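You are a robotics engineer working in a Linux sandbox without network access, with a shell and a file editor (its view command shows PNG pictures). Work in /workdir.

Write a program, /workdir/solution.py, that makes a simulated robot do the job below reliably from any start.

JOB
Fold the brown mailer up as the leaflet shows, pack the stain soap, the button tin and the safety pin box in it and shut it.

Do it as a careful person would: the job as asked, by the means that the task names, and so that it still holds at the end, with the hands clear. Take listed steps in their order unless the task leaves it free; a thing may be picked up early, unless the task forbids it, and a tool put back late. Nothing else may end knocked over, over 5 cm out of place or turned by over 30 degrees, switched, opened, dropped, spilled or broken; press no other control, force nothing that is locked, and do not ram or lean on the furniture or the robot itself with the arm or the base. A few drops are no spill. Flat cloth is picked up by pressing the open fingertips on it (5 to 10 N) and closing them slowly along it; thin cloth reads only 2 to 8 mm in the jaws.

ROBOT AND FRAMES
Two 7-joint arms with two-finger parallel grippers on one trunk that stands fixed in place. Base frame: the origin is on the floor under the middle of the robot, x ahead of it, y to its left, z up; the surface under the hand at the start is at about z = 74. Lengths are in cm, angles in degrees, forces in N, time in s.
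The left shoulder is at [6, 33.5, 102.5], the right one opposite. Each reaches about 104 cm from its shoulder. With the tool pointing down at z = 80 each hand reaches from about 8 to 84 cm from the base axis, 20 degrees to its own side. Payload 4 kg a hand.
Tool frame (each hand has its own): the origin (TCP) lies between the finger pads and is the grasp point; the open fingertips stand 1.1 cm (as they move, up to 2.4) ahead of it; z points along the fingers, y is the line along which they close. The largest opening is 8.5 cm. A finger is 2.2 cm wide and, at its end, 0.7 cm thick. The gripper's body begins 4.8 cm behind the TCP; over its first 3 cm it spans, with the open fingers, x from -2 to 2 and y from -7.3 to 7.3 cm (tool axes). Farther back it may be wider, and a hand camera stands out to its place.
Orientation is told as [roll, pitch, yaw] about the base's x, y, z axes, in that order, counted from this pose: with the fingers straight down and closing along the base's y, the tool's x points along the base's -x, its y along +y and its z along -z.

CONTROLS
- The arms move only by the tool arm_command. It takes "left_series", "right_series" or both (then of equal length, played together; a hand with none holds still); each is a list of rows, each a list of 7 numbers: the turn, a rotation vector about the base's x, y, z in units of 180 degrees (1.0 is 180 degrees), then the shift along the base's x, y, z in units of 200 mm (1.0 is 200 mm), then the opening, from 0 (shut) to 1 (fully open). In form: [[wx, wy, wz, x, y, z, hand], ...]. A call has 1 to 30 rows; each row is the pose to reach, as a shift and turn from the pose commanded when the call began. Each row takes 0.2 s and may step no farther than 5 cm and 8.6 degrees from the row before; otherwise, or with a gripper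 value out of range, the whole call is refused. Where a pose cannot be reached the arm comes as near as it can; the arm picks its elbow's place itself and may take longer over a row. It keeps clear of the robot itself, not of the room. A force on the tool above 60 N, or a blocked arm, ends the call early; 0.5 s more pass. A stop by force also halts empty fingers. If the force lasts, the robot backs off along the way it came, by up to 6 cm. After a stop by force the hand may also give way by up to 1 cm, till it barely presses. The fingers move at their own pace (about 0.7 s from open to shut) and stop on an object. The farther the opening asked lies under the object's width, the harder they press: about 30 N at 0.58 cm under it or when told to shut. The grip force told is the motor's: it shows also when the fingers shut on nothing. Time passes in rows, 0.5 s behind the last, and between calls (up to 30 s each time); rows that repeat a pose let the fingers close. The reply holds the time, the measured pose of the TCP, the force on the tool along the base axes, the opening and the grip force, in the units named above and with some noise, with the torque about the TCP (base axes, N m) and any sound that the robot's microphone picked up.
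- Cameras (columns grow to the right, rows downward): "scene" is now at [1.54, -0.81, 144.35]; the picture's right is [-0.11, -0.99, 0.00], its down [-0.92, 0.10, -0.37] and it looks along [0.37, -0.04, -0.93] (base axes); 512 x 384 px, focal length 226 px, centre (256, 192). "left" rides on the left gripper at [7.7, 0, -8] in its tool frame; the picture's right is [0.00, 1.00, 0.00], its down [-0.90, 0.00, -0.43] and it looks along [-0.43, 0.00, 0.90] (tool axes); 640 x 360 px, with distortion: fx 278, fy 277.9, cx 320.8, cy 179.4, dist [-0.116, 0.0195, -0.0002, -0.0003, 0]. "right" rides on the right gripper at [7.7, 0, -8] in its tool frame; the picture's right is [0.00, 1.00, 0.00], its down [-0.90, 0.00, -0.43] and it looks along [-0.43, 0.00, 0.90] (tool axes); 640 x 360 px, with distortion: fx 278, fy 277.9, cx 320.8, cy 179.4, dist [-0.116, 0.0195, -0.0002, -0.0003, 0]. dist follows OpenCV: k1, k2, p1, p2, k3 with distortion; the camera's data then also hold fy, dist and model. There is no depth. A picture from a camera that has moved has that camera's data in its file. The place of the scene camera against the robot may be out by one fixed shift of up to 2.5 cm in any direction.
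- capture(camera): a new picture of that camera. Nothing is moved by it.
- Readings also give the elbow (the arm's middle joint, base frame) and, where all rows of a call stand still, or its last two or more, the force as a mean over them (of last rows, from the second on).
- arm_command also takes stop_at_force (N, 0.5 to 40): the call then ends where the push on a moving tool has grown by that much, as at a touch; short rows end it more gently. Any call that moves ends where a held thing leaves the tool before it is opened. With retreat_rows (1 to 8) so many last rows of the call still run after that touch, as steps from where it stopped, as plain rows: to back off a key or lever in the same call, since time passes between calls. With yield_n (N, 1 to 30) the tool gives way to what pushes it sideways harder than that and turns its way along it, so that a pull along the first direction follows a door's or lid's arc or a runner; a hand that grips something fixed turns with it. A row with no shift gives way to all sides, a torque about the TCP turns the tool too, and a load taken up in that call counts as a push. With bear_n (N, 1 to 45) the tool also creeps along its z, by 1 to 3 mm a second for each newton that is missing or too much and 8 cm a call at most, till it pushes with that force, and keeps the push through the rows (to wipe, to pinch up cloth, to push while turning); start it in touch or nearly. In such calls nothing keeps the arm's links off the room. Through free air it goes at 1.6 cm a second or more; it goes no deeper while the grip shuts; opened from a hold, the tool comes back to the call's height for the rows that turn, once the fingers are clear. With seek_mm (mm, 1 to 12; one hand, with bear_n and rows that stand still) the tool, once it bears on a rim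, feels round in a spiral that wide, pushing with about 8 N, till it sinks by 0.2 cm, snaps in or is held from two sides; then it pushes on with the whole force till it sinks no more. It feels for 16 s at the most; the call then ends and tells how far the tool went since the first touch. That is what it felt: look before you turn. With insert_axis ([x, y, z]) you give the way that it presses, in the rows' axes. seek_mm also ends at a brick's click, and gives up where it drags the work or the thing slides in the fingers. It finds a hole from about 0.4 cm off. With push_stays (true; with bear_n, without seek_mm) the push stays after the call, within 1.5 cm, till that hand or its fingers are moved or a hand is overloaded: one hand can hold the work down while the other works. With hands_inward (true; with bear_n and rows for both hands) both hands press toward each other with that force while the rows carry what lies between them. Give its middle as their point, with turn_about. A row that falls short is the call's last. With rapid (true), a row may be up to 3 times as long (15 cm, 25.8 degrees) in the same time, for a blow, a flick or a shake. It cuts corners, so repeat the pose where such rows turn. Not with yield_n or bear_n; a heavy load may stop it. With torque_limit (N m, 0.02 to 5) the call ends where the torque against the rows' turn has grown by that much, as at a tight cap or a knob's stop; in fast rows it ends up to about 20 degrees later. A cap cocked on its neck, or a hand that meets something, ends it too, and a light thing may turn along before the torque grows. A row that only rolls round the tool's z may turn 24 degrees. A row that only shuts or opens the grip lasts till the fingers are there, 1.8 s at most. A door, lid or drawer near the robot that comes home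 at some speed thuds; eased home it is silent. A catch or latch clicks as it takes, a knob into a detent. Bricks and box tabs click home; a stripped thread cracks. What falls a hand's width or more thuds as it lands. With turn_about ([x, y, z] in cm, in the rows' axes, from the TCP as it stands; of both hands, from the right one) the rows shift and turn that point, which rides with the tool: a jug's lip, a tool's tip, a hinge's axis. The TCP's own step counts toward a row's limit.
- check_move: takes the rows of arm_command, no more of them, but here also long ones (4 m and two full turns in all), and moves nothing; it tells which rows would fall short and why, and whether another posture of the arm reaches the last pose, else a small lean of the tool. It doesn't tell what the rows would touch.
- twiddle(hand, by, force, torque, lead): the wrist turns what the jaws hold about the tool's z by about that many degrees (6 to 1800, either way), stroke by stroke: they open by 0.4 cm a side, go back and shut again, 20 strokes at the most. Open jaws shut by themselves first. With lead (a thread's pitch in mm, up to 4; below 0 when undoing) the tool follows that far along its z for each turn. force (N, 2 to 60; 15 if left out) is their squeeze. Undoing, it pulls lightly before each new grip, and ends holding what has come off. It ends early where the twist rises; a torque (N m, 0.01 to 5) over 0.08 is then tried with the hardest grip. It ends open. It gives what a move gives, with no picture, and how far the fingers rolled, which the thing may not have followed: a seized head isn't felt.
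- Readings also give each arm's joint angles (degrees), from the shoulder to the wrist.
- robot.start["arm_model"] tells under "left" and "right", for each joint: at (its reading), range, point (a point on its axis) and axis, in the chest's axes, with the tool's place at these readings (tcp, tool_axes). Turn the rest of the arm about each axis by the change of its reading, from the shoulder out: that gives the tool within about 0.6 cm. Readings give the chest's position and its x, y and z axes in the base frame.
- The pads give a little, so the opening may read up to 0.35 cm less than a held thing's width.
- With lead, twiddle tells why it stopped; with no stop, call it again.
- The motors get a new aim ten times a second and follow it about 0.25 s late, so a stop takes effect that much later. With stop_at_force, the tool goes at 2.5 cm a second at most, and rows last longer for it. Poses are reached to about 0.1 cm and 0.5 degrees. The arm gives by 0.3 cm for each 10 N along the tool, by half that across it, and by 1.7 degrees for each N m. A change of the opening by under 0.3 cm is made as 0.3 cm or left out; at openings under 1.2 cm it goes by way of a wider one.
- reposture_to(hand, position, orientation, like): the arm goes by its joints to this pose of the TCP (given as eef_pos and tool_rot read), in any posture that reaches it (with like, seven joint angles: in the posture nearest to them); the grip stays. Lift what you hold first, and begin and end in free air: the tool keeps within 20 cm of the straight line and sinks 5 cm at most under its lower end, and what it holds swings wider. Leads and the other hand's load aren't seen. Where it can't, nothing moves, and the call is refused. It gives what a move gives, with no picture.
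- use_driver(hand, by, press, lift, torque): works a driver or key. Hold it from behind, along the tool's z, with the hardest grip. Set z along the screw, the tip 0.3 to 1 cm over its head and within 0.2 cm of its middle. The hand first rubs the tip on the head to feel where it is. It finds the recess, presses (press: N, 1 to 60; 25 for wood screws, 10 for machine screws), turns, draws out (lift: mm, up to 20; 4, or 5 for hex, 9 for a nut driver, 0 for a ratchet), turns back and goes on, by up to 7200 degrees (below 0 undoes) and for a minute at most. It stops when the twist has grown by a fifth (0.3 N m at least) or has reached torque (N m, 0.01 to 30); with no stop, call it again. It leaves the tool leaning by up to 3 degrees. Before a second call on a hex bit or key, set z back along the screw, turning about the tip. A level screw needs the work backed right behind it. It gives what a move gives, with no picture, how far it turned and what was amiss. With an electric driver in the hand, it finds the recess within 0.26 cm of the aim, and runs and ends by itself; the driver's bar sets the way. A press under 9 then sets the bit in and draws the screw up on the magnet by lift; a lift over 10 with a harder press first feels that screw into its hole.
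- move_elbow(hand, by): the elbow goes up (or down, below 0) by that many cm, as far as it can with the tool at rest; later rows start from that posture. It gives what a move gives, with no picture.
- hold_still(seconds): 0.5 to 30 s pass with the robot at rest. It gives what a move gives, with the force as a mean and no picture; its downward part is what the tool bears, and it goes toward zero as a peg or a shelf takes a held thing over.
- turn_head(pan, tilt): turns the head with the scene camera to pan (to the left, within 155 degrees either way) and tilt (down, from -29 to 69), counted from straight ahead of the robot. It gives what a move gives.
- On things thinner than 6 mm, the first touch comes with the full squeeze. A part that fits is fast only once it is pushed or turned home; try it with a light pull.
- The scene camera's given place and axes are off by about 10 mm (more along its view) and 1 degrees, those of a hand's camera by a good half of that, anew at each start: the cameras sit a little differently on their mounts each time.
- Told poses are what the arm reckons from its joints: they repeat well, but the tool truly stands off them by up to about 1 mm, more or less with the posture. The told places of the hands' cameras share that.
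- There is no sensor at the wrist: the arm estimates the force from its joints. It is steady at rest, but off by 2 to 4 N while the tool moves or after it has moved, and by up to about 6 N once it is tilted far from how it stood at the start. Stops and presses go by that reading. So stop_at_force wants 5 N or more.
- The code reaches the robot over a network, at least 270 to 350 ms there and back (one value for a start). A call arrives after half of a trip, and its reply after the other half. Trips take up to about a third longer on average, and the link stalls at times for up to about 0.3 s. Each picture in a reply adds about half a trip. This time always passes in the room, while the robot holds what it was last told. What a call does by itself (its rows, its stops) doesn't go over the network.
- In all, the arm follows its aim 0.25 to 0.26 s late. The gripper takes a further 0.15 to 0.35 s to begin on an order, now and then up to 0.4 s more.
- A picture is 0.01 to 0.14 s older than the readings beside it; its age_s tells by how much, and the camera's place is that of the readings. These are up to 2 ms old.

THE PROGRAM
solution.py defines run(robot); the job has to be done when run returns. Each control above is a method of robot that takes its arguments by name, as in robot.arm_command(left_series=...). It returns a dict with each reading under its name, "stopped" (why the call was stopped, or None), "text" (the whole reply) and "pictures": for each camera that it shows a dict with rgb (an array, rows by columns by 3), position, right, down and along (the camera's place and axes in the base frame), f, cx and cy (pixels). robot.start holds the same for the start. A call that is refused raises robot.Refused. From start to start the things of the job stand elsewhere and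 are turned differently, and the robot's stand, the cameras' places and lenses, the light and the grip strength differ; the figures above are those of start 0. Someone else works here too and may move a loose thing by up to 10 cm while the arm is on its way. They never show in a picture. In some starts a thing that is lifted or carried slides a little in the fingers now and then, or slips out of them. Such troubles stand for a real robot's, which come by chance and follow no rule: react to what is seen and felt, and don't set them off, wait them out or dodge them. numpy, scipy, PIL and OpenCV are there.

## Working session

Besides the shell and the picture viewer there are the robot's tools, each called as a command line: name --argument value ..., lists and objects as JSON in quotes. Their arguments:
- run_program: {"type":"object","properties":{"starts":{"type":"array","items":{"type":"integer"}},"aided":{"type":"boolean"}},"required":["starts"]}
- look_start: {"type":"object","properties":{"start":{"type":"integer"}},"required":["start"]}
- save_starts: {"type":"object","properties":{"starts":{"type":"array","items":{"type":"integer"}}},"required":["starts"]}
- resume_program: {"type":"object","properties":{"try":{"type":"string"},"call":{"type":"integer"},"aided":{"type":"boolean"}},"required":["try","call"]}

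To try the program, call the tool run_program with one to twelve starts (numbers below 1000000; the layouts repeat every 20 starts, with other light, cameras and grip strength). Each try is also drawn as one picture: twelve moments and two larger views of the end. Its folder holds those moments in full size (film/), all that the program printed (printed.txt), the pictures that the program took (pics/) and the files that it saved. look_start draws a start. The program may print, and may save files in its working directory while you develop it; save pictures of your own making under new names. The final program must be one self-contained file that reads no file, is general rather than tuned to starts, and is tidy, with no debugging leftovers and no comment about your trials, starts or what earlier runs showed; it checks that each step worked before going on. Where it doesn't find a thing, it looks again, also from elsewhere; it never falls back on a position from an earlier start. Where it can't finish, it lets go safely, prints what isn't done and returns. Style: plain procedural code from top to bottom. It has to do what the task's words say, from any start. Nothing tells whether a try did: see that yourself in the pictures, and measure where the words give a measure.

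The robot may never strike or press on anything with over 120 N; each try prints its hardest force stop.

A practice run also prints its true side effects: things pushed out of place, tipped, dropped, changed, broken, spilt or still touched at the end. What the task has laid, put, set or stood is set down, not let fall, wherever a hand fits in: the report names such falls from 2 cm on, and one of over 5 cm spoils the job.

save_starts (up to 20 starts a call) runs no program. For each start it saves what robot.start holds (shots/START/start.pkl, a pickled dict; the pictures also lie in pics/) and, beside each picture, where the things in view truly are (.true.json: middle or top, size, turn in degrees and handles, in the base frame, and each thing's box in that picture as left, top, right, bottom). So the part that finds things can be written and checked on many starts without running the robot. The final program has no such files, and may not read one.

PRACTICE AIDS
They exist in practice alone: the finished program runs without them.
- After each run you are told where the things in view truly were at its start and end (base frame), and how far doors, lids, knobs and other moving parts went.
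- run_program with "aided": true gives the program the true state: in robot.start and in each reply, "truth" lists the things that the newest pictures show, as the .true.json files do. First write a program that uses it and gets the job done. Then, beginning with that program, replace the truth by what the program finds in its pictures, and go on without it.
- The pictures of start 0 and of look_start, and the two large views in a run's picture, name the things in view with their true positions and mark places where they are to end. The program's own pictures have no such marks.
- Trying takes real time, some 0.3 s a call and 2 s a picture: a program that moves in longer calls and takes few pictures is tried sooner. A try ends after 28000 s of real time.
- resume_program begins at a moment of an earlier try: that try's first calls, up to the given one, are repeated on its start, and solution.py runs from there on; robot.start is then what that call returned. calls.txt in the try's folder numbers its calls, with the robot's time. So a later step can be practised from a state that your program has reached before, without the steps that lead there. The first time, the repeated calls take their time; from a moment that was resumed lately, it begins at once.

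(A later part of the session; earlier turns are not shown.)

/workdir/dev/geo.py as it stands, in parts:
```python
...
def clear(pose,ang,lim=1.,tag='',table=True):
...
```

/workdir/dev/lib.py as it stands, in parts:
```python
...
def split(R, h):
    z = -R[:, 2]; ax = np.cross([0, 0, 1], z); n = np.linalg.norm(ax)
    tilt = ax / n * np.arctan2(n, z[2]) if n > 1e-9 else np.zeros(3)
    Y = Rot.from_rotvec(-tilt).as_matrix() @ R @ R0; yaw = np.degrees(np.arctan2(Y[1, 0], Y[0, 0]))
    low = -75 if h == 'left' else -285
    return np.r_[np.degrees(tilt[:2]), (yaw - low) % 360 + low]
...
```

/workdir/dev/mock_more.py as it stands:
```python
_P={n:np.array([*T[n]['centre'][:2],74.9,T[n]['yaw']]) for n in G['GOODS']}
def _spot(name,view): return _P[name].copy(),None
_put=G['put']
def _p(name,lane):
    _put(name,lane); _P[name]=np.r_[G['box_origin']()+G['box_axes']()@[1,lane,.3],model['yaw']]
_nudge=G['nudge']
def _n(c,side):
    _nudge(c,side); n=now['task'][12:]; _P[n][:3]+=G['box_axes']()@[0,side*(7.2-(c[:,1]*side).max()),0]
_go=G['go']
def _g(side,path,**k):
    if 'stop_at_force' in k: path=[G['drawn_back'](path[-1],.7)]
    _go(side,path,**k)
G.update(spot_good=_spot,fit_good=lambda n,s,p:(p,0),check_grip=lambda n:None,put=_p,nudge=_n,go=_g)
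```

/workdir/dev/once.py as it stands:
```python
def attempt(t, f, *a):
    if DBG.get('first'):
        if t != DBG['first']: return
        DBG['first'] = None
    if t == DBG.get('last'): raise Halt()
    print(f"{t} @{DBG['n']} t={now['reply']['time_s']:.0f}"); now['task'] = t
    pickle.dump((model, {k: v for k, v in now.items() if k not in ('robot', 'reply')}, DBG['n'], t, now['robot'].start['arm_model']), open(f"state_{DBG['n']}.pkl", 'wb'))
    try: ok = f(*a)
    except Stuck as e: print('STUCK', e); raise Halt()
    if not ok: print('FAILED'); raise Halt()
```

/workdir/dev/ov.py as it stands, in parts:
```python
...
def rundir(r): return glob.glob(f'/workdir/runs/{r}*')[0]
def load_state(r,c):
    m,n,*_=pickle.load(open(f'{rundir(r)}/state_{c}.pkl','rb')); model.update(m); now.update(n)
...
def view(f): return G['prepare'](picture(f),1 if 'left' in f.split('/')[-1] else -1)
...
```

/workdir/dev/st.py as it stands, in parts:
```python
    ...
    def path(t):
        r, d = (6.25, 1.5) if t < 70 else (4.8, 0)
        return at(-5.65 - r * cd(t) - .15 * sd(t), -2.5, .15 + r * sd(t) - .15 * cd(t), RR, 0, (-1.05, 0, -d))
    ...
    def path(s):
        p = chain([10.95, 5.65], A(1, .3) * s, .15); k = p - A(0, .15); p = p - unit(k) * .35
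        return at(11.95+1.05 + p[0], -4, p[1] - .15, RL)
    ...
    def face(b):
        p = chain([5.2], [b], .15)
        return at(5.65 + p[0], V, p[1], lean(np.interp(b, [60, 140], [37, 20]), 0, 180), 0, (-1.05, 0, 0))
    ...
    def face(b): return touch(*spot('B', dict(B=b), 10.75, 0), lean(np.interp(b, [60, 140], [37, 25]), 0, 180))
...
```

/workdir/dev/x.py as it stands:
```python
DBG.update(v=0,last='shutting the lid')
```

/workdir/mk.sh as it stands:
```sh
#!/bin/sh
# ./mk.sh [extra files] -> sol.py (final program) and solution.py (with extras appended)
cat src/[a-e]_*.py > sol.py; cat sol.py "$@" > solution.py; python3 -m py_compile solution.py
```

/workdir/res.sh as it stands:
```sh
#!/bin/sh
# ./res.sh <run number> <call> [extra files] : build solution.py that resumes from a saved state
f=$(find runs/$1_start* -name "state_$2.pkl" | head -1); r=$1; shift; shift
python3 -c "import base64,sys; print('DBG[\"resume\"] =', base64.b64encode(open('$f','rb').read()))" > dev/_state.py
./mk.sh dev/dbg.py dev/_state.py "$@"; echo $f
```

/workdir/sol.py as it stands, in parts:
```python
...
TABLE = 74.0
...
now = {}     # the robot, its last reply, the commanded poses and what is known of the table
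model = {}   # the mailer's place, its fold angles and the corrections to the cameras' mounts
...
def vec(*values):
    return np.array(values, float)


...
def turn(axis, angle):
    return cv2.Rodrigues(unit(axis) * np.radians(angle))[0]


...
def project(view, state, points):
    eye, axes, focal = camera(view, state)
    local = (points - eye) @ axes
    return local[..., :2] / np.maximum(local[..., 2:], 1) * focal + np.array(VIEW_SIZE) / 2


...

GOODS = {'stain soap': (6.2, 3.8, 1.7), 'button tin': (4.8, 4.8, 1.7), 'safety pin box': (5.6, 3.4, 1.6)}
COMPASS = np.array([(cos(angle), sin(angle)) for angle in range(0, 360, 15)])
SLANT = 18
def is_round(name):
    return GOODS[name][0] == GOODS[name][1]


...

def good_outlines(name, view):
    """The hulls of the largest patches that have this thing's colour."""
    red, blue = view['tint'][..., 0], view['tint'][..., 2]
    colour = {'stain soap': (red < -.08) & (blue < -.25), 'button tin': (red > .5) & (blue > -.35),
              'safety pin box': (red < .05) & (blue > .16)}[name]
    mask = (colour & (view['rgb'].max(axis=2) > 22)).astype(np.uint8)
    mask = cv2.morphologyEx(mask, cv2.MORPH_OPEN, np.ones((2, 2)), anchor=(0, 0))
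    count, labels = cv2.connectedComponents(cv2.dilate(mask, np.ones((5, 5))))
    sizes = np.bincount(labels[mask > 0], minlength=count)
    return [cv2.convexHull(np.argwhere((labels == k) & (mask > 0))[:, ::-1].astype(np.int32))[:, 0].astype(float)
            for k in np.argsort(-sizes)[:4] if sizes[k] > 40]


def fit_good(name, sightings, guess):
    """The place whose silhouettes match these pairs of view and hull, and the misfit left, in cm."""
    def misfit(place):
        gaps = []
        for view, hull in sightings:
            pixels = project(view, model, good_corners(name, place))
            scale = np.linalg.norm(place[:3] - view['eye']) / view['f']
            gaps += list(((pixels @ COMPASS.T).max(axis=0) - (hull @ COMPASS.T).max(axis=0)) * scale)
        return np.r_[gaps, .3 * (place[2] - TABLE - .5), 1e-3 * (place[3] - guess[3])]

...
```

resume_program --try "072_start2" --call 497 --aided true

```text
start 2: the program ran to its end; ended at 1323 s after 49 calls; force stops 0; side effects: none; picture: runs/073_start2/film.png
truly, at the start (base frame, cm): brown mailer middle [46.0, 11.9, 74.1], turned -116.0 degrees; stain soap middle [47.5, -25.9, 75.7], turned -120.0 degrees; brown mailer inside top [46.4, 11.7, 74.3], turned -116.0 degrees; button tin middle [40.1, -20.8, 75.7], turned -124.0 degrees; safety pin box middle [54.6, -30.7, 75.7], turned -129.0 degrees; goods board middle [47.5, -25.9, 74.4], turned -124.0 degrees; brown mailer back wall middle [53.9, 8.0, 74.1], turned to -0.0 degrees (shut 90.0, open 0.0); brown mailer left back ear middle [58.9, 18.4, 74.1], turned to 0.0 degrees (shut 90.0, open 0.0); brown mailer lid middle [61.7, 4.2, 74.1], turned to -0.0 degrees (shut 90.0, open 0.0); brown mailer left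 outer wall middle [51.6, 23.1, 74.1], turned to -0.0 degrees (shut 90.0, open 0.0); brown mailer left lid wing middle [66.4, 13.6, 74.1], turned to 0.0 degrees (shut 90.0, open 0.0); brown mailer right back ear middle [48.7, -2.2, 74.1], turned to 0.0 degrees (shut 90.0, open 0.0); brown mailer left wall top middle [53.1, 26.2, 74.1], turned to 0.0 degrees (shut 90.0, open 0.0); brown mailer front wall middle [38.2, 15.8, 74.1], turned to 0.0 degrees (shut 90.0, open 0.0); brown mailer right outer wall middle [40.5, 0.7, 74.1], turned to -0.0 degrees (shut 90.0, open 0.0); brown mailer right lid wing middle [57.0, -5.3, 74.1], turned to 0.0 degrees (shut 90.0, open 0.0)
truly, at the end (base frame, cm): brown mailer middle [42.5, 10.2, 74.1], turned -89.0 degrees; stain soap middle [43.2, 5.2, 75.1], turned 1.0 degrees; brown mailer inside top [42.9, 10.2, 74.3], turned -89.0 degrees; button tin middle [40.3, -21.0, 75.7], turned -124.0 degrees; safety pin box middle [54.6, -30.7, 75.7], turned -129.0 degrees; goods board middle [47.5, -25.9, 74.4], turned -124.0 degrees; brown mailer left lid wing middle [47.5, 18.5, 86.4], turned to 88.9 degrees (shut 90.0, open 0.0); brown mailer left wall top middle [42.2, 19.2, 80.4], turned to 90.6 degrees (shut 90.0, open 0.0); brown mailer right outer wall middle [42.7, 0.8, 77.3], turned to 89.6 degrees (shut 90.0, open 0.0); brown mailer left outer wall middle [42.2, 19.5, 77.3], turned to 89.6 degrees (shut 90.0, open 0.0); brown mailer right wall top middle [42.7, 1.1, 80.4], turned to 92.0 degrees (shut 90.0, open 0.0); brown mailer left inner wall middle [42.3, 18.8, 77.3], turned to 88.7 degrees (shut 90.0, open 0.0); brown mailer right inner wall middle [42.7, 1.5, 77.3], turned to 87.4 degrees (shut 90.0, open 0.0); brown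 mailer tuck flap middle [49.3, 10.3, 92.5], turned to 73.0 degrees (shut 90.0, open 0.0); brown mailer right back ear middle [45.9, 1.2, 77.2], turned to 89.5 degrees (shut 90.0, open 0.0); brown mailer right lid wing middle [47.9, 2.0, 86.4], turned to 87.2 degrees (shut 90.0, open 0.0)
truly, parts that move: brown mailer back wall turns from 90 (shut) to 0 (open) degrees: -0 at the start, -0 to 89.4 on the way, 89.4 at the end; brown mailer left back ear turns from 90 (shut) to 0 (open) degrees: 0 at the start, 0 to 89.5 on the way, 89.5 at the end; brown mailer lid turns from 90 (shut) to 0 (open) degrees: -0 at the start, -18.3 to -0 on the way, -17.4 at the end; brown mailer left outer wall turns from 90 (shut) to 0 (open) degrees: -0 at the start, -0 to 89.6 on the way, 89.6 at the end; brown mailer left lid wing turns from 90 (shut) to 0 (open) degrees: 0 at the start, 0 to 149.7 on the way, 88.9 at the end; brown mailer right back ear turns from 90 (shut) to 0 (open) degrees: 0 at the start, 0 to 89.5 on the way, 89.5 at the end; brown mailer left wall top turns from 90 (shut) to 0 (open) degrees: 0 at the start, 0 to 90.8 on the way, 90.6 at the end; brown mailer front wall turns from 90 (shut) to 0 (open) degrees: 0 at the start, 0 to 90.3 on the way, 90 at the end
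packing the stain soap @497 t=1226
   [502] stain soap: [ 48.63 -26.58  72.48  59.95] mis 0.17 err [ 1.13 -0.68 -2.42] -0 tilt 0
   [505] stain soap: [ 47.1  -26.44  74.07  59.27] mis 0.06 err [-0.4  -0.54 -0.83] -1 tilt 0
   [507] stain soap: [ 47.32 -26.3   74.45  59.52] mis 0.04 err [-0.18 -0.4  -0.45] -0 tilt 0
   [509] stopped in row 12 (right hand): the force on the tool changed by as much as was asked; the commanded pose now  
   [518] stopped in row 13 (right hand): the force on the tool changed by as much as was asked; the commanded pose now  
landed [ 1.89 -2.58  0.63]
   [523] stain soap: [44.81  6.93 72.51  3.08] mis 0.18 err [ 1.81 -0.57 -1.79] 2 tilt 0 box [ 2.05 -3.21 -1.49]
   [529] stain soap: [45.07  4.29 72.48  3.75] mis 0.20 err [ 1.87 -0.91 -1.82] 3 tilt 0 box [ 2.21 -5.75 -1.52]
  [533] 42.5 10.0 2.2 err -0.02 -0.19 1.2 sh0.93 L=-17 T=73 lfe=90 lo=90 lt=91 li=89 lw=89(77) rbe=90 ro=90 rt=92(87) ri=87(92) rw=87 | F90 B90 L-17 T71 lfe90 lbe88 lo89 lt88 li92 lw77 rfe90 rbe89 ro92 rt87 ri92 rw86
packing the button tin @533 t=1297
   [536] button tin: [ 40.4  -21.15  73.7    7.7 ] mis 0.07 err [ 0.3  -0.35 -1.2 ] -48 tilt 0
   [539] button tin: [ 41.77 -21.64  73.03 137.67] mis 0.20 err [ 1.67 -0.84 -1.87] 82 tilt 0
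   [541] button tin: [ 41.48 -21.46  74.1   90.18] mis 0.26 err [ 1.38 -0.66 -0.8 ] 34 tilt 0
   [543] stopped in row 10 (right hand): the force on the tool changed by as much as was asked; the commanded pose now  
STUCK stopped in row 2 (right hand): the held thing left the tool; the commanded pose is now the measured one
end @546 t=1323
```

```bash
cd /workdir && ls runs/073_start2/pics | grep png | tr '\n' ' '; cat > dev/gv.py <<'EOF'
"""python3 dev/gv.py run state name:pic ... : crops with mask/hull/fit"""
import sys; sys.path.insert(0,'/workdir')
from dev.ov import *
N={'s':'stain soap','t':'button tin','p':'safety pin box'}
load_state(sys.argv[1],sys.argv[2]); ims=[]
for a in sys.argv[3:]:
    n,p=a.split(':'); n=N[n]; v=view(glob.glob(f'{rundir(sys.argv[1])}/pics/{p}_right.png')[0])
    pl,s=G['spot_good'](n,v); H=G['good_outlines'](n,v); h=s[1] if s else (H[0] if H else np.array([[300,150],[500,300.]]))
    c=((h.min(0)+h.max(0))/2).astype(int); r=int(max((h.max(0)-h.min(0)).max()*.7,30)); k=300/(2*r)
    im=cv2.getRectSubPix(np.clip(v['rgb'][...,::-1]*1.2,0,255).astype(np.uint8),(2*r+1,2*r+1),tuple(map(float,c))); im=cv2.resize(im,(300,300),interpolation=cv2.INTER_CUBIC); k=300/(2*r+1)
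    f=lambda P:np.round(((P-c)*k+149.5)).astype(np.int32)
    for h in H: cv2.polylines(im,[f(h)],True,(0,255,255),1)
    if s: cv2.polylines(im,[cv2.convexHull(f(G['project'](v,model,G['good_corners'](n,pl))))],True,(255,0,255),1); print(a,pl.round(2),round(G['fit_good'](n,[s],pl)[1],2))
    else: print(a,'none')
    ims.append(im)
while len(ims)%4 and len(ims)>4: ims.append(ims[0]*0)
cv2.imwrite('v/m.png',np.vstack([np.hstack(ims[i:i+4]) for i in range(0,len(ims),4)]))
EOF
```

```text
559_right.png 564_right.png 567_right.png 569_right.png 577_left.png 578_right.png 585_right.png 586_left.png 591_right.png 592_left.png 595_left.png 596_right.png 599_right.png 602_right.png 604_right.png 
```

```bash
cd /workdir && python3 dev/gv.py 073 533 s:564 s:567 s:569 s:585 t:599 t:602 t:604 p:599 && cp v/m.png v/a.png && python3 mont.py 073 'pics/564_right.png' 'pics/585_right.png' 'pics/577_left.png' 'pics/578_right.png'; cat mont.py
```

```text
s:564 [ 48.63 -26.58  72.48  59.95] 0.17
s:567 [ 47.1  -26.44  74.07  59.27] 0.06
s:569 [ 47.32 -26.3   74.45  59.52] 0.04
s:585 [44.81  6.93 72.51  3.08] 0.18
t:599 [ 40.4  -21.15  73.7    7.7 ] 0.07
t:602 [ 41.77 -21.64  73.03 137.67] 0.2
t:604 [ 41.48 -21.46  74.1   90.18] 0.26
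p:599 none
runs/073_start2 4
import sys,cv2,glob,numpy as np
run=sorted(glob.glob('runs/*'))[-1] if sys.argv[1]=='-' else glob.glob(f'runs/{sys.argv[1]}*')[0]
fs=[]
for a in sys.argv[2:] or ['pics/*.png']:
    fs+=[f for f in sorted(glob.glob(f'{run}/{a}')) if '/pics/000_' not in f]
ims=[]
for f in fs:
    a=cv2.imread(f)
    if 'left' in f or 'right' in f: a=a[::-1,::-1]
    s=min(640/a.shape[1],400/a.shape[0]) if len(fs)<=9 else min(480/a.shape[1],300/a.shape[0])
    a=cv2.resize(a,None,fx=s,fy=s,interpolation=cv2.INTER_AREA); cv2.putText(a,f.split('/')[-1][:-4],(4,16),0,.55,(0,0,255),2); ims.append(a)
H=max(a.shape[0] for a in ims); Wd=max(a.shape[1] for a in ims); n=(2 if len(ims)<=4 else 3) if len(ims)<=9 else 4; n=min(n,len(ims))
o=np.zeros((H*((len(ims)+n-1)//n),Wd*n,3),np.uint8)
for i,a in enumerate(ims): o[i//n*H:i//n*H+a.shape[0],i%n*Wd:i%n*Wd+a.shape[1]]=a
cv2.imwrite('v/m.png',o); print(run,len(ims))
```

View /workdir/v/a.png

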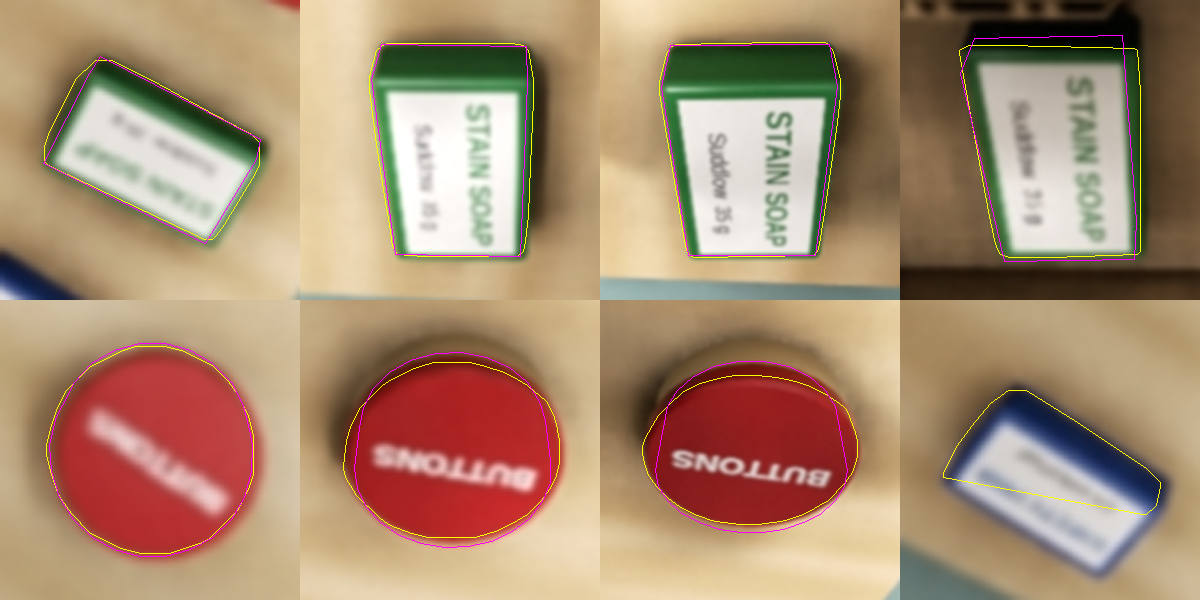

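View /workdir/v/m.png

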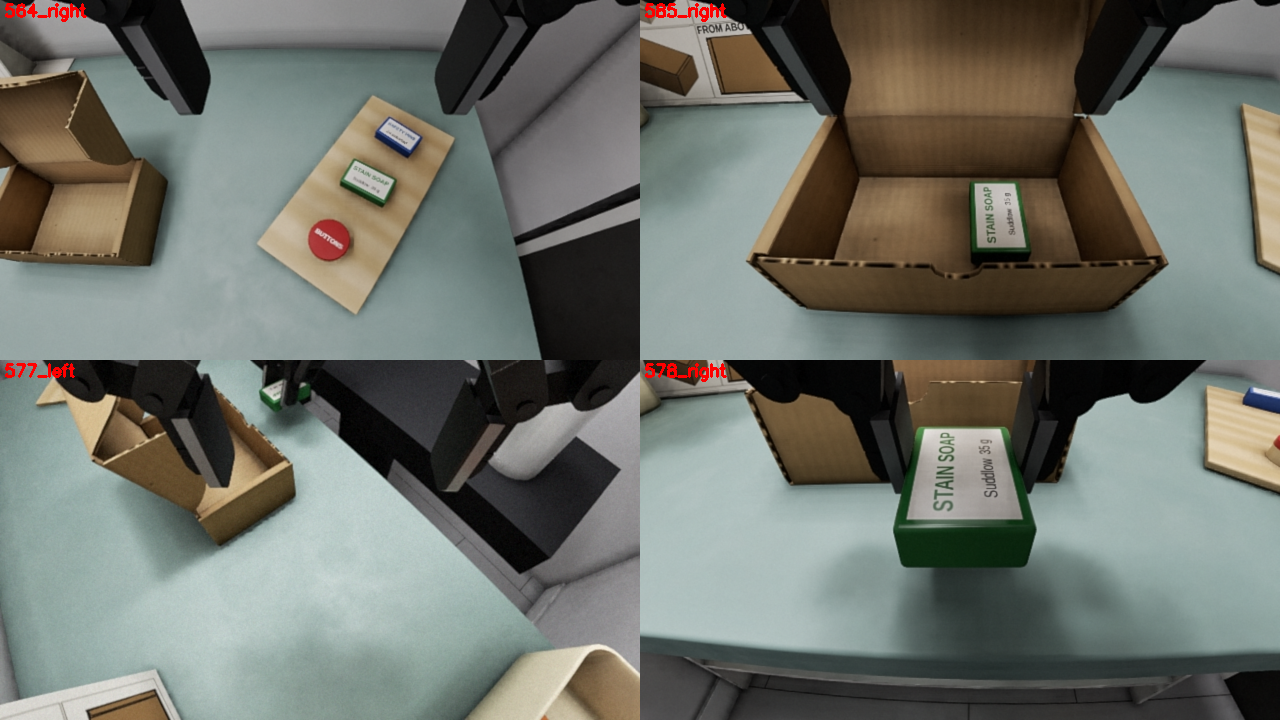

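```bash
cd /workdir && python3 - <<'EOF'
from dev.ed import *
sub(D,"""GOODS = {'stain soap': (6.2, 3.8, 1.7), 'button tin': (4.8, 4.8, 1.7), 'safety pin box': (5.6, 3.4, 1.6)}
""","""GOODS = {'stain soap': (6.2, 3.8, 1.7), 'button tin': (4.8, 4.8, 1.7), 'safety pin box': (5.6, 3.4, 1.6)}
""")
fn(D,'good_corners','''
def good_corners(name, place, inset=0):
    """The upper rim of a thing at a place, which is the x, y and z of its foot and its yaw."""
    length, width, height = GOODS[name]
    rim = COMPASS if is_round(name) else np.array([(1, 1), (1, -1), (-1, -1), (-1, 1)])
    points = np.array([(a * (length / 2 - inset), b * (width / 2 - inset), height) for a, b in rim])
    return points @ turn([0, 0, 1], place[3]).T + place[:3]


def top_face(name, place):
    """What is followed in a picture: the white label of a box, or the red lid of the tin."""
    if is_round(name):
        return np.vstack([good_corners(name, place), good_corners(name, place) - vec(0, 0, .4)])
    return good_corners(name, place, .27)


def hull_of(mask):
    return cv2.convexHull(cv2.findNonZero(mask.astype(np.uint8)))[:, 0]
''')
fn(D,'good_outlines','''
def good_outlines(name, view):
    """The hulls of the patches that may be this thing's top face."""
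    red, blue, light = view['tint'][..., 0], view['tint'][..., 2], view['rgb'].min(axis=2)
    colour = {'stain soap': (red < -.08) & (blue < -.25), 'button tin': (red > .62) & (blue > -.35),
              'safety pin box': (red < .05) & (blue > .16)}[name] & (view['rgb'].max(axis=2) > 25)
    count, patches = cv2.connectedComponents(cv2.dilate(colour.astype(np.uint8), np.ones((3, 3))))
    sizes, hulls = np.bincount(patches[colour], minlength=count), []
    for k in [k for k in np.argsort(-sizes)[:4] if sizes[k] > 30]:
        hull = hull_of(colour & (patches == k))
        if not is_round(name):
            within = cv2.fillConvexPoly(np.zeros(light.shape, np.uint8), hull, 1) > 0
            brightest = within & (light >= np.percentile(light[within], 95))
            white = abs(view['tint'] - np.median(view['tint'][brightest], axis=0)).max(axis=2) < .12
            labels = cv2.connectedComponents((white & (light > .62 * light[brightest].mean())).astype(np.uint8))[1]
            hull = hull_of(labels == np.bincount(labels[brightest], minlength=2)[1:].argmax() + 1) if labels.any() else hull
        hulls.append(hull.astype(float))
    return hulls
''')
sub(D,"pixels = project(view, model, good_corners(name, place))","pixels = project(view, model, top_face(name, place))")
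EOF
./mk.sh; sed -i "s/G\['good_corners'\]/G['top_face']/" dev/gv.py
cat > dev/gt.py <<'EOF'
import sys; sys.path.insert(0,'/workdir')
from dev.ov import *
np.set_printoptions(precision=2,suppress=True,linewidth=200)
def size(v,h,z):
    eye,axes,f=G['camera'](v,model); r=np.c_[(h-[400,225])/f,np.ones(len(h))]@axes.T; g=eye[:2]+r[:,:2]*(z-eye[2])/r[:,2:]
    return sorted(np.round(cv2.minAreaRect(g.astype(np.float32))[1],2))
import collections; R=collections.defaultdict(list)
for n in range(20):
    now.clear(); model.update({('mount',s,k):0 for s in(1,-1) for k in range(7)})
    for side,h in((-1,'right'),(1,'left')):
        v=view(f'/workdir/shots/{n}/pics/000_{h}.png'); T={t['name']:t for t in json.load(open(f'/workdir/shots/{n}/pics/000_{h}.true.json'))}
        for name in G['GOODS']:
            p,s=G['spot_good'](name,v); t=T.get(name); full=t and t['box'][0]>3 and t['box'][1]>3 and t['box'][2]<637 and t['box'][3]<357
            if p is None:
                if full: print(n,h,name,'MISSED',t['box'])
            elif not t: print(n,h,name,'FALSE',p)
            else:
                e=p[:3]-[*t['centre'][:2],74.9]; R[name].append([*e,(p[3]-t['yaw']+90)%180-90,G['fit_good'](name,[s],p)[1],*size(v,s[1],t['foot_top_z'][1])])
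                if np.linalg.norm(e[:2])>1.8: print(n,h,name,'off',np.array(R[name][-1]),full)
for k,a in R.items(): print(k,len(a),np.median(a,0),np.std(a,0))
EOF
python3 dev/gt.py; python3 dev/gv.py 073 533 s:564 s:567 s:569 s:585 t:599 t:602 t:604 p:599 s:591 p:564 s:578 t:564
```

```text
s:564 none
s:567 [ 46.88 -26.9   73.62  59.73] 0.06
s:569 [ 47.2  -26.61  74.24  59.87] 0.03
s:585 [44.4   7.11 72.7   1.64] 0.11
t:599 [ 40.36 -21.01  73.89  22.73] 0.05
t:602 [ 40.78 -21.17  74.06 152.87] 0.05
t:604 [ 40.63 -21.07  74.55  40.06] 0.06
p:599 none
s:591 [44.55  4.58 72.8   0.97] 0.11
p:564 none
s:578 [29.96  7.1  77.9   1.69] 0.2
t:564 [ 40.38 -21.01  73.88 172.64] 0.05Traceback (most recent call last):
  File "/workdir/dev/gt.py", line 11, in <module>
    v=view(f'/workdir/shots/{n}/pics/000_{h}.png'); T={t['name']:t for t in json.load(open(f'/workdir/shots/{n}/pics/000_{h}.true.json'))}
                                                       ~^^^^^^^^
TypeError: string indices must be integers, not 'str'
```

View /workdir/v/m.png

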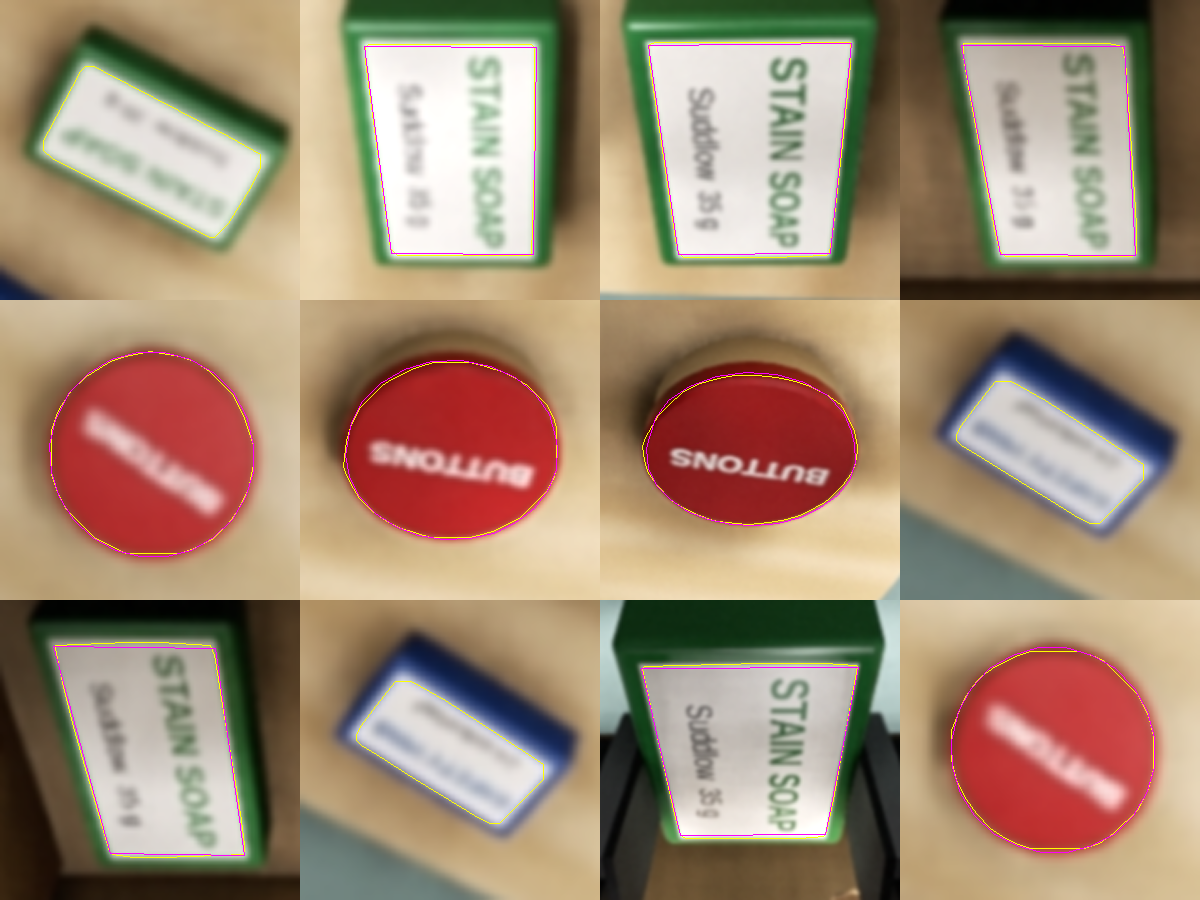

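```bash
cd /workdir && python3 - <<'EOF'
from dev.ed import *
sub(D,"(hull @ COMPASS.T).max(axis=0)) * scale)","(hull @ COMPASS.T).max(axis=0) - 1.1) * scale)")
sub(D,".3 * (place[2] - TABLE - .5)",".5 * (place[2] - TABLE - .6)")
fn(D,'top_face','''
def top_face(name, place):
    """What is followed in a picture: the white label of a box, or the red lid of the tin."""
    return good_corners(name, place, 0 if is_round(name) else .27)
''')
EOF
./mk.sh; sed -i "s/true.json'))}/true.json'))['things']}/" dev/gt.py; python3 dev/gt.py; python3 dev/gv.py 073 533 s:564 s:567 s:569 s:585 t:599 t:602 t:604 p:599 s:591 p:564 s:578 t:564
```

```text
0 left stain soap off [ 1.   -2.74 -1.73  2.28  0.17  3.04  5.41] True
0 left safety pin box off [ 1.22 -1.47 -0.33  3.18  0.16  2.75  5.35] True
1 left safety pin box off [ 2.05 -1.81 -2.38  2.22  0.23  2.62  4.78] True
2 left safety pin box off [-0.4  -2.28 -1.57  2.99  0.23  3.03  4.85] False
3 left stain soap off [ 0.4  -2.21 -2.03  1.76  0.21  3.03  5.42] True
4 left stain soap off [-0.67 -2.98 -1.52  1.69  0.17  3.13  5.56] False
5 left stain soap off [ 0.69 -2.32 -1.44  1.89  0.14  3.13  5.48] False
5 left safety pin box off [ 1.11 -2.2  -1.29  3.59  0.17  2.79  4.93] True
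s:564 [ 48.21 -26.26  73.67  59.4 ] 0.12
s:567 [ 47.14 -26.55  74.16  59.62] 0.05
s:569 [ 47.31 -26.44  74.46  59.87] 0.03
s:585 [43.99  7.21 73.29  1.54] 0.13
t:599 [ 40.07 -20.97  74.99 -15.1 ] 0.06
t:602 [ 40.11 -20.9   74.85 152.77] 0.05
t:604 [ 40.19 -20.9   74.83  33.19] 0.04
p:599 [ 55.34 -31.17  73.97  49.97] 0.1
s:591 [44.14  4.76 73.38  0.48] 0.13
p:564 [ 55.35 -31.14  73.95  49.9 ] 0.1
s:578 [29.83  7.1  78.    1.7 ] 0.34
t:564 [ 40.1  -20.96  74.98 -30.25] 0.06Traceback (most recent call last):
  File "/workdir/dev/gt.py", line 13, in <module>
    p,s=G['spot_good'](name,v); t=T.get(name); full=t and t['box'][0]>3 and t['box'][1]>3 and t['box'][2]<637 and t['box'][3]<357
                                                          ~^^^^^^^
KeyError: 'box'
```

```bash
cd /workdir && sed -i "s/full=t and t\['box'\]\[0\]/full=t and 'box' in t and t['box'][0]/; s/if np.linalg.norm(e\[:2\])>1.8/if np.linalg.norm(e[:2])>3/" dev/gt.py && cat >> dev/gt.py <<'EOF'
load_state('073',533)
for n,p,z in(('stain soap',564,76.6),('stain soap',567,76.6),('stain soap',569,76.6),('stain soap',585,76),('stain soap',591,76),('safety pin box',599,76.5),('safety pin box',567,76.5),('button tin',604,76.6)):
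    v=view(f'runs/073_start2/pics/{p}_right.png'); s=G['spot_good'](n,v)[1]; print(n,p,s and size(v,s[1],z))
EOF
python3 dev/gt.py
```

```text
4 left stain soap off [-0.67 -2.98 -1.52  1.69  0.17  3.13  5.56] False
11 right button tin MISSED [350, 46, 393, 89]
stain soap 30 [ 0.38 -0.27 -1.48  0.52  0.14  3.04  5.44] [0.56 1.15 0.65 0.88 0.05 0.09 0.11]
safety pin box 31 [ 0.12 -0.17 -0.74 -0.13  0.12  2.79  4.95] [0.7  1.01 1.05 1.89 0.08 0.26 0.26]
button tin 27 [-0.26  0.45  0.5  -9.22  0.12  4.52  4.68] [ 0.66  0.81  0.56 43.76  0.06  0.13  0.11]
stain soap 564 [np.float64(3.0), np.float64(5.42)]
stain soap 567 [np.float64(3.02), np.float64(5.33)]
stain soap 569 [np.float64(3.06), np.float64(5.44)]
stain soap 585 [np.float64(3.01), np.float64(5.24)]
stain soap 591 [np.float64(3.02), np.float64(5.37)]
safety pin box 599 [np.float64(2.71), np.float64(4.83)]
safety pin box 567 [np.float64(2.68), np.float64(4.91)]
button tin 604 [np.float64(4.55), np.float64(4.75)]
```

```bash
cd /workdir && python3 - <<'EOF'
from dev.ed import *
sub(D,"else .27)","else .32)")
sub(D,"(red > .62) & (blue > -.35)","(red > .4) & (blue > -.25)")
EOF
./mk.sh; python3 dev/gt.py; python3 dev/gv.py 073 533 s:567 s:569 s:585 t:599 t:602 t:604 p:599 s:591; python3 - <<'EOF'
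import cv2,numpy as np,json
ims=[]
for n in range(20):
    T={t['name']:t for t in json.load(open(f'shots/{n}/pics/000_right.true.json'))['things']}; a=cv2.imread(f'shots/{n}/pics/000_right.png')
    for k in('button tin','safety pin box'):
        if k in T and 'box' in T[k]:
            b=T[k]['box']; ims.append(cv2.resize(cv2.getRectSubPix(a,(80,80),((b[0]+b[2])/2,(b[1]+b[3])/2)),(120,120))); cv2.putText(ims[-1],str(n),(2,14),0,.5,(0,255,0),1)
while len(ims)%10: ims.append(ims[0]*0)
cv2.imwrite('v/m.png',np.vstack([np.hstack(ims[i:i+10]) for i in range(0,len(ims),10)]))
EOF
```

```text
13 left safety pin box MISSED [42, 81, 93, 119]
stain soap 32 [ 0.1  -0.27 -0.77  0.5   0.09  3.04  5.43] [0.6  0.83 0.67 0.98 0.05 0.1  0.13]
button tin 31 [-0.08  0.04 -0.02 -9.44  0.15  4.41  4.65] [ 0.61  0.54  0.81 47.08  0.07  0.24  0.18]
safety pin box 31 [-0.03 -0.17 -0.31  0.05  0.1   2.78  4.95] [0.64 0.67 0.96 1.91 0.09 0.25 0.26]
stain soap 564 [np.float64(3.0), np.float64(5.42)]
stain soap 567 [np.float64(3.02), np.float64(5.33)]
stain soap 569 [np.float64(3.06), np.float64(5.44)]
stain soap 585 [np.float64(3.01), np.float64(5.24)]
stain soap 591 [np.float64(3.02), np.float64(5.37)]
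safety pin box 599 [np.float64(2.71), np.float64(4.83)]
safety pin box 567 [np.float64(2.68), np.float64(4.91)]
button tin 604 [np.float64(4.56), np.float64(4.63)]
s:567 [ 47.3  -26.34  74.47  59.62] 0.03
s:569 [ 47.41 -26.26  74.65  59.85] 0.02
s:585 [43.71  7.27 73.66  1.61] 0.1
t:599 [ 40.11 -20.9   75.13  30.03] 0.07
t:602 [ 40.18 -20.89  74.82   7.49] 0.05
t:604 [ 40.28 -20.93  74.76 167.03] 0.04
p:599 [ 54.98 -30.99  74.46  50.01] 0.07
s:591 [43.87  4.87 73.74  0.97] 0.09
```

View /workdir/v/m.png

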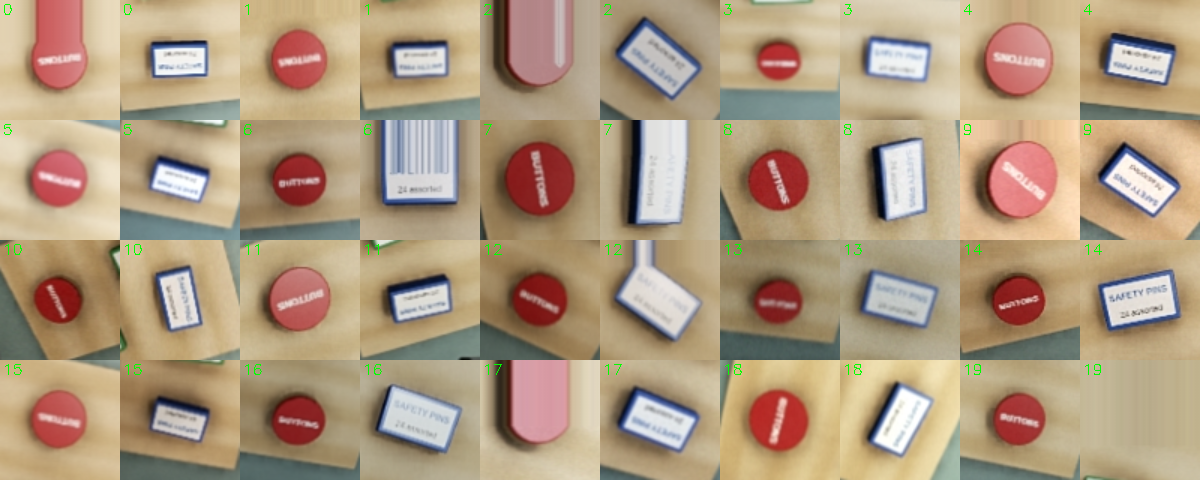

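```bash
cd /workdir && python3 - <<'EOF'
from dev.ed import *
sub(D,"(red > .4) & (blue > -.25)","(red > .25) & (red + np.minimum(blue, .1) > .3) & (blue > -.3)")
EOF
./mk.sh; python3 dev/gt.py | head -8; export OMP_NUM_THREADS=1; time FROM=pack python3 dev/mock.py 'pack|shut' 2>&1 | grep -v landed | tail -40; ./res.sh 073 533 dev/once.py dev/x.py
```

```text
13 left safety pin box MISSED [42, 81, 93, 119]
stain soap 32 [ 0.1  -0.27 -0.77  0.5   0.09  3.04  5.43] [0.6  0.83 0.67 0.98 0.05 0.1  0.13]
button tin 31 [-0.21  0.22  0.45 18.06  0.12  4.51  4.65] [ 0.64  0.66  0.61 51.37  0.06  0.2   0.15]
safety pin box 31 [-0.03 -0.17 -0.31  0.05  0.1   2.78  4.95] [0.64 0.67 0.96 1.91 0.09 0.25 0.26]
stain soap 564 [np.float64(3.0), np.float64(5.42)]
stain soap 567 [np.float64(3.02), np.float64(5.33)]
stain soap 569 [np.float64(3.06), np.float64(5.44)]
stain soap 585 [np.float64(3.01), np.float64(5.24)]
rows (871, 98)
packing the stain soap Rq4 0.3 #18 x6 tip[-12 -23 5 ] q[ 55 24 -6 145 82 18 40 ]
packing the stain soap Rswing 2.0 #0 x5 [ -15 60 -101 100 58 94 91 ]->[ 5 22 -36 100 14 62 135 ]
packing the stain soap Rq7 -0.1 #8 x2 tip[ 1 -31 23 ] q[ -9 7 -34 114 6 42 175 ]
packing the stain soap Rq6lo -0.0 #8 x2 tip[ 5 -30 1 ] q[ 21 37 -1 125 34 -0 147 ]
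packing the button tin Rq4 -1.6 #7 x9 tip[ -8 -33 5 ] q[ -3 27 -34 147 -69 -21 233 ]
packing the button tin Rq6lo -20.9 #7 x9 tip[-1 2 10 ] q[ 35 49 -46 87 -121 -63 260 ]
packing the button tin Rq7 -44.7 #7 x1 tip[ 0 -51 1 ] q[-41 37 -23 133 -37 -1 264 ]
packing the button tin Rq135 -1.2 #7 x1 tip[ 0 -22 20 ] q[ 25 21 -7 97 -177 -62 98 ]
packing the safety pin Rq4 0.4 #19 x6 tip[-12 -23 5 ] q[ 38 27 -29 144 84 29 35 ]
packing the safety pin Rq7 -62.5 #7 x1 tip[ 0 -22 20 ] q[ -10 34 -62 96 -148 -70 300 ]
packing the safety pin Rq6lo -23.2 #7 x1 tip[ 0 -22 20 ] q[ -10 34 -62 96 -148 -70 300 ]
packing the safety pin Rq135 -0.4 #7 x1 tip[ 0 -22 20 ] q[ 22 21 -10 97 -176 -62 112 ]
packing the safety pin Rswing -17.6 #7 x1 [ -10 34 -62 96 -148 -70 300 ]->[ 7 24 -32 97 14 63 137 ]
shutting the lid       Rq7 -9.5 #19 x19 tip[-2 0 8 ] q[ 60 38 -12 101 47 42 -194 ]
shutting the lid       Rcard 0.7 #0 x20 knuckle-tuck tip[-2 0 11 ] q[ 36 44 -29 80 23 62 -160 ]
shutting the lid       Rq6hi -27.0 #6 x1 tip[ 0 -22 20 ] q[ 38 99 -2 -90 10 171 -78 ]
shutting the lid       Rq4 -70.1 #6 x1 tip[ 0 -22 20 ] q[ 38 99 -2 -90 10 171 -78 ]
shutting the lid       Rswing -1.1 #10 x4 [ 65 27 49 97 -22 67 -100 ]->[ 10 25 -31 95 14 64 -135 ]
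runs/073_start2/state_533.pkl
real	0m47.521s
user	1m14.847s
sys	0m0.293s
```

resume_program --try "073_start2" --call 533 --aided true

```text
start 2: the program ran to its end; ended at 1318 s after 11 calls; force stops 1, the hardest at 60 N; side effects: kit soap is still touched; picture: runs/074_start2/film.png
truly, at the start (base frame, cm): brown mailer middle [46.0, 11.9, 74.1], turned -116.0 degrees; stain soap middle [47.5, -25.9, 75.7], turned -120.0 degrees; brown mailer inside top [46.4, 11.7, 74.3], turned -116.0 degrees; button tin middle [40.1, -20.8, 75.7], turned -124.0 degrees; safety pin box middle [54.6, -30.7, 75.7], turned -129.0 degrees; goods board middle [47.5, -25.9, 74.4], turned -124.0 degrees; brown mailer back wall middle [53.9, 8.0, 74.1], turned to -0.0 degrees (shut 90.0, open 0.0); brown mailer left back ear middle [58.9, 18.4, 74.1], turned to 0.0 degrees (shut 90.0, open 0.0); brown mailer lid middle [61.7, 4.2, 74.1], turned to -0.0 degrees (shut 90.0, open 0.0); brown mailer left outer wall middle [51.6, 23.1, 74.1], turned to -0.0 degrees (shut 90.0, open 0.0); brown mailer left lid wing middle [66.4, 13.6, 74.1], turned to 0.0 degrees (shut 90.0, open 0.0); brown mailer right back ear middle [48.7, -2.2, 74.1], turned to 0.0 degrees (shut 90.0, open 0.0); brown mailer left wall top middle [53.1, 26.2, 74.1], turned to 0.0 degrees (shut 90.0, open 0.0); brown mailer front wall middle [38.2, 15.8, 74.1], turned to 0.0 degrees (shut 90.0, open 0.0); brown mailer right outer wall middle [40.5, 0.7, 74.1], turned to -0.0 degrees (shut 90.0, open 0.0); brown mailer right lid wing middle [57.0, -5.3, 74.1], turned to 0.0 degrees (shut 90.0, open 0.0)
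truly, at the end (base frame, cm): brown mailer middle [42.7, 16.6, 81.2], turned -108.0 degrees; stain soap middle [44.4, -19.6, 75.7], turned -80.0 degrees; brown mailer inside top [42.7, 16.6, 80.8], turned -108.0 degrees; button tin middle [40.1, -20.8, 75.7], turned -124.0 degrees; safety pin box middle [54.6, -30.7, 75.7], turned -129.0 degrees; goods board middle [47.5, -25.9, 74.4], turned -124.0 degrees; brown mailer left outer wall middle [48.5, 24.5, 80.4], turned to 89.6 degrees (shut 90.0, open 0.0); brown mailer front wall middle [46.9, 15.2, 85.8], turned to 90.9 degrees (shut 90.0, open 0.0); brown mailer left wall top middle [51.3, 23.3, 79.6], turned to 90.5 degrees (shut 90.0, open 0.0); brown mailer left lid wing middle [54.9, 21.3, 76.5], turned to 88.8 degrees (shut 90.0, open 0.0); brown mailer back wall middle [44.2, 16.1, 75.0], turned to 90.6 degrees (shut 90.0, open 0.0); brown mailer right wall top middle [45.6, 6.2, 79.6], turned to 91.8 degrees (shut 90.0, open 0.0); brown mailer right outer wall middle [42.7, 6.8, 80.4], turned to 89.6 degrees (shut 90.0, open 0.0); brown mailer right lid wing middle [49.7, 5.5, 76.5], turned to 87.4 degrees (shut 90.0, open 0.0); brown mailer right back ear middle [41.8, 7.4, 77.4], turned to 89.5 degrees (shut 90.0, open 0.0); brown mailer right inner wall middle [42.9, 7.5, 80.4], turned to 87.6 degrees (shut 90.0, open 0.0)
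truly, parts that move: brown mailer back wall turns from 90 (shut) to 0 (open) degrees: -0 at the start, -0 to 90.6 on the way, 90.6 at the end; brown mailer left back ear turns from 90 (shut) to 0 (open) degrees: 0 at the start, 0 to 0 on the way, 0 at the end; brown mailer lid turns from 90 (shut) to 0 (open) degrees: -0 at the start, -17.6 to 14.5 on the way, 14.5 at the end; brown mailer left outer wall turns from 90 (shut) to 0 (open) degrees: -0 at the start, -0 to 89.6 on the way, 89.6 at the end; brown mailer left lid wing turns from 90 (shut) to 0 (open) degrees: 0 at the start, 0 to 89 on the way, 88.8 at the end; brown mailer right back ear turns from 90 (shut) to 0 (open) degrees: 0 at the start, 0 to 89.5 on the way, 89.5 at the end; brown mailer left wall top turns from 90 (shut) to 0 (open) degrees: 0 at the start, 0 to 90.6 on the way, 90.5 at the end; brown mailer front wall turns from 90 (shut) to 0 (open) degrees: 0 at the start, 0 to 90.9 on the way, 90.9 at the end
packing the button tin @533 t=1295
   [537] button tin: [ 40.08 -20.92  74.77 163.82] mis 0.17 err [-0.02 -0.12 -0.13] -72 tilt 0
   [540] button tin: [ 40.18 -20.88  74.76  96.82] mis 0.09 err [ 0.08 -0.08 -0.14] 41 tilt 0
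   [542] button tin: [ 40.23 -20.9   74.77 178.89] mis 0.06 err [ 0.13 -0.1  -0.13] -57 tilt 0
   [544] stopped in row 8 (right hand): the force on the tool changed by as much as was asked; the commanded pose now l 
STUCK the fingers came down on something
end @544 t=1318
```

View /workdir/runs/074_start2/film.png

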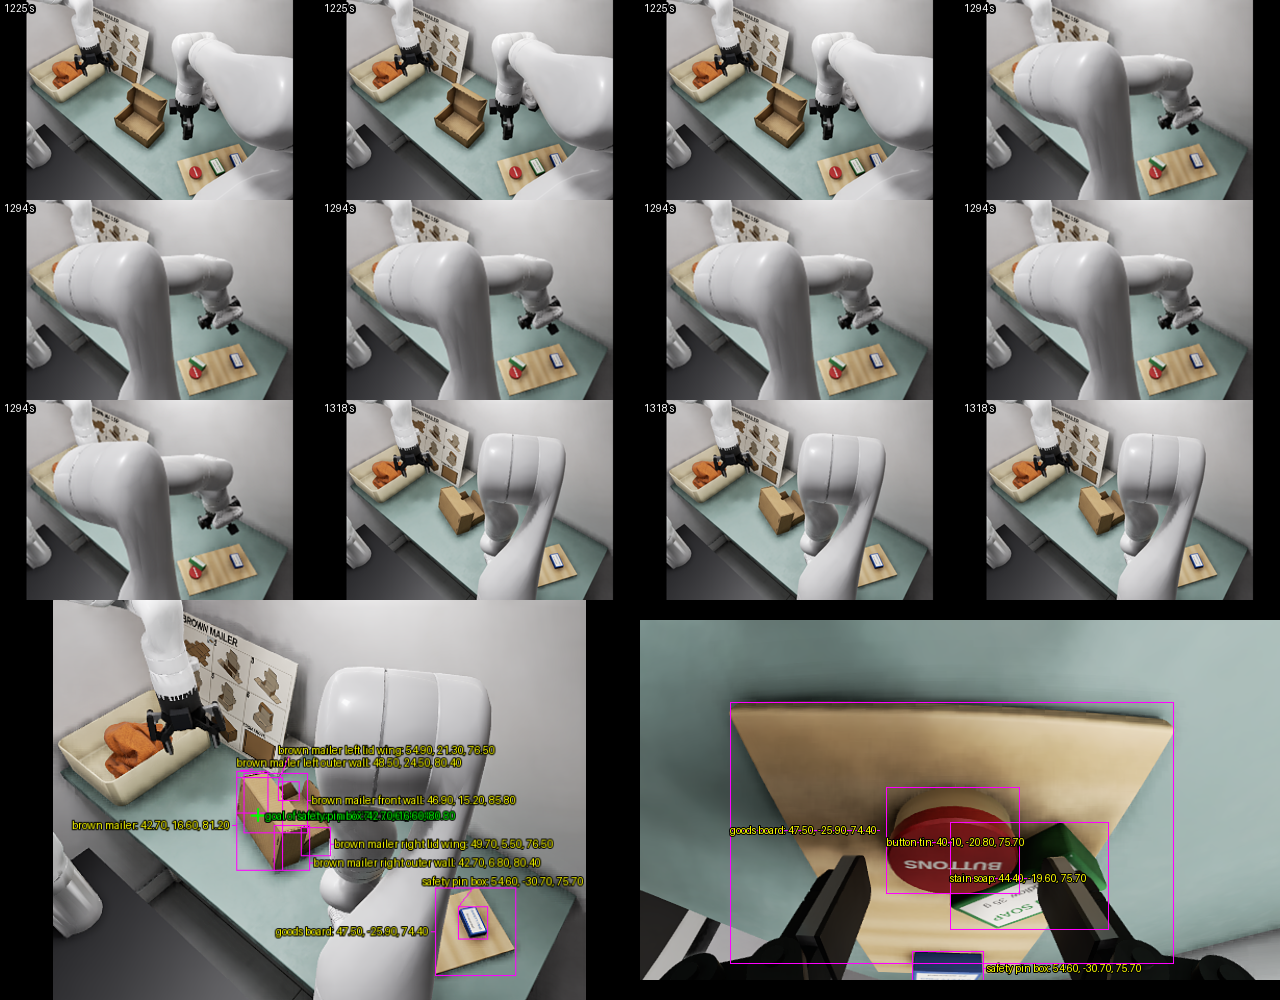

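```bash
cd /workdir && ls runs/074_start2/film runs/074_start2/pics | tr '\n' ' ' | sed 's/[0-9]*_[a-z]*.json//g' | tr -s ' ' | cut -c1-1500; echo; grep -n -i "stop\|force" runs/074_start2/calls.txt | tail; sed -n '495,535p' runs/074_start2/calls.txt | tr '\n' ';'
```

```text
runs/074_start2/film: 00_1225s.png 01_1225s.png 02_1225s.png 03_1294s.png 04_1294s.png 05_1294s.png 06_1294s.png 07_1294s.png 08_1294s.png 09_1318s.png 10_1318s.png 11_1318s.png runs/074_start2/pics: 598_right.png 602_right.png 605_right.png 607_right.png 

495 1224.8 s arm_command;496 1225.1 s capture;497 1225.7 s capture;498 1232.5 s arm_command;499 1235.3 s reposture_to;500 1239.2 s reposture_to;501 1240.8 s arm_command;502 1241.1 s capture;503 1245.8 s arm_command;504 1247.2 s arm_command;505 1247.5 s capture;506 1249.0 s arm_command;507 1249.4 s capture;508 1251.1 s arm_command;509 1254.2 s arm_command;510 1255.4 s arm_command;511 1257.9 s arm_command;512 1259.1 s arm_command;513 1261.3 s arm_command;514 1263.6 s arm_command;515 1263.9 s capture;516 1264.4 s capture;517 1267.3 s arm_command;518 1270.8 s arm_command;519 1273.4 s arm_command;520 1274.8 s arm_command;521 1276.3 s arm_command;522 1276.7 s capture;523 1277.2 s capture;524 1280.0 s arm_command;525 1282.4 s arm_command;526 1283.9 s arm_command;527 1285.4 s arm_command;528 1285.7 s capture;529 1286.2 s capture;530 1293.5 s arm_command;531 1294.5 s arm_command;532 1294.8 s capture;533 1295.4 s capture;534 1302.4 s arm_command;535 1305.4 s arm_command;
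```

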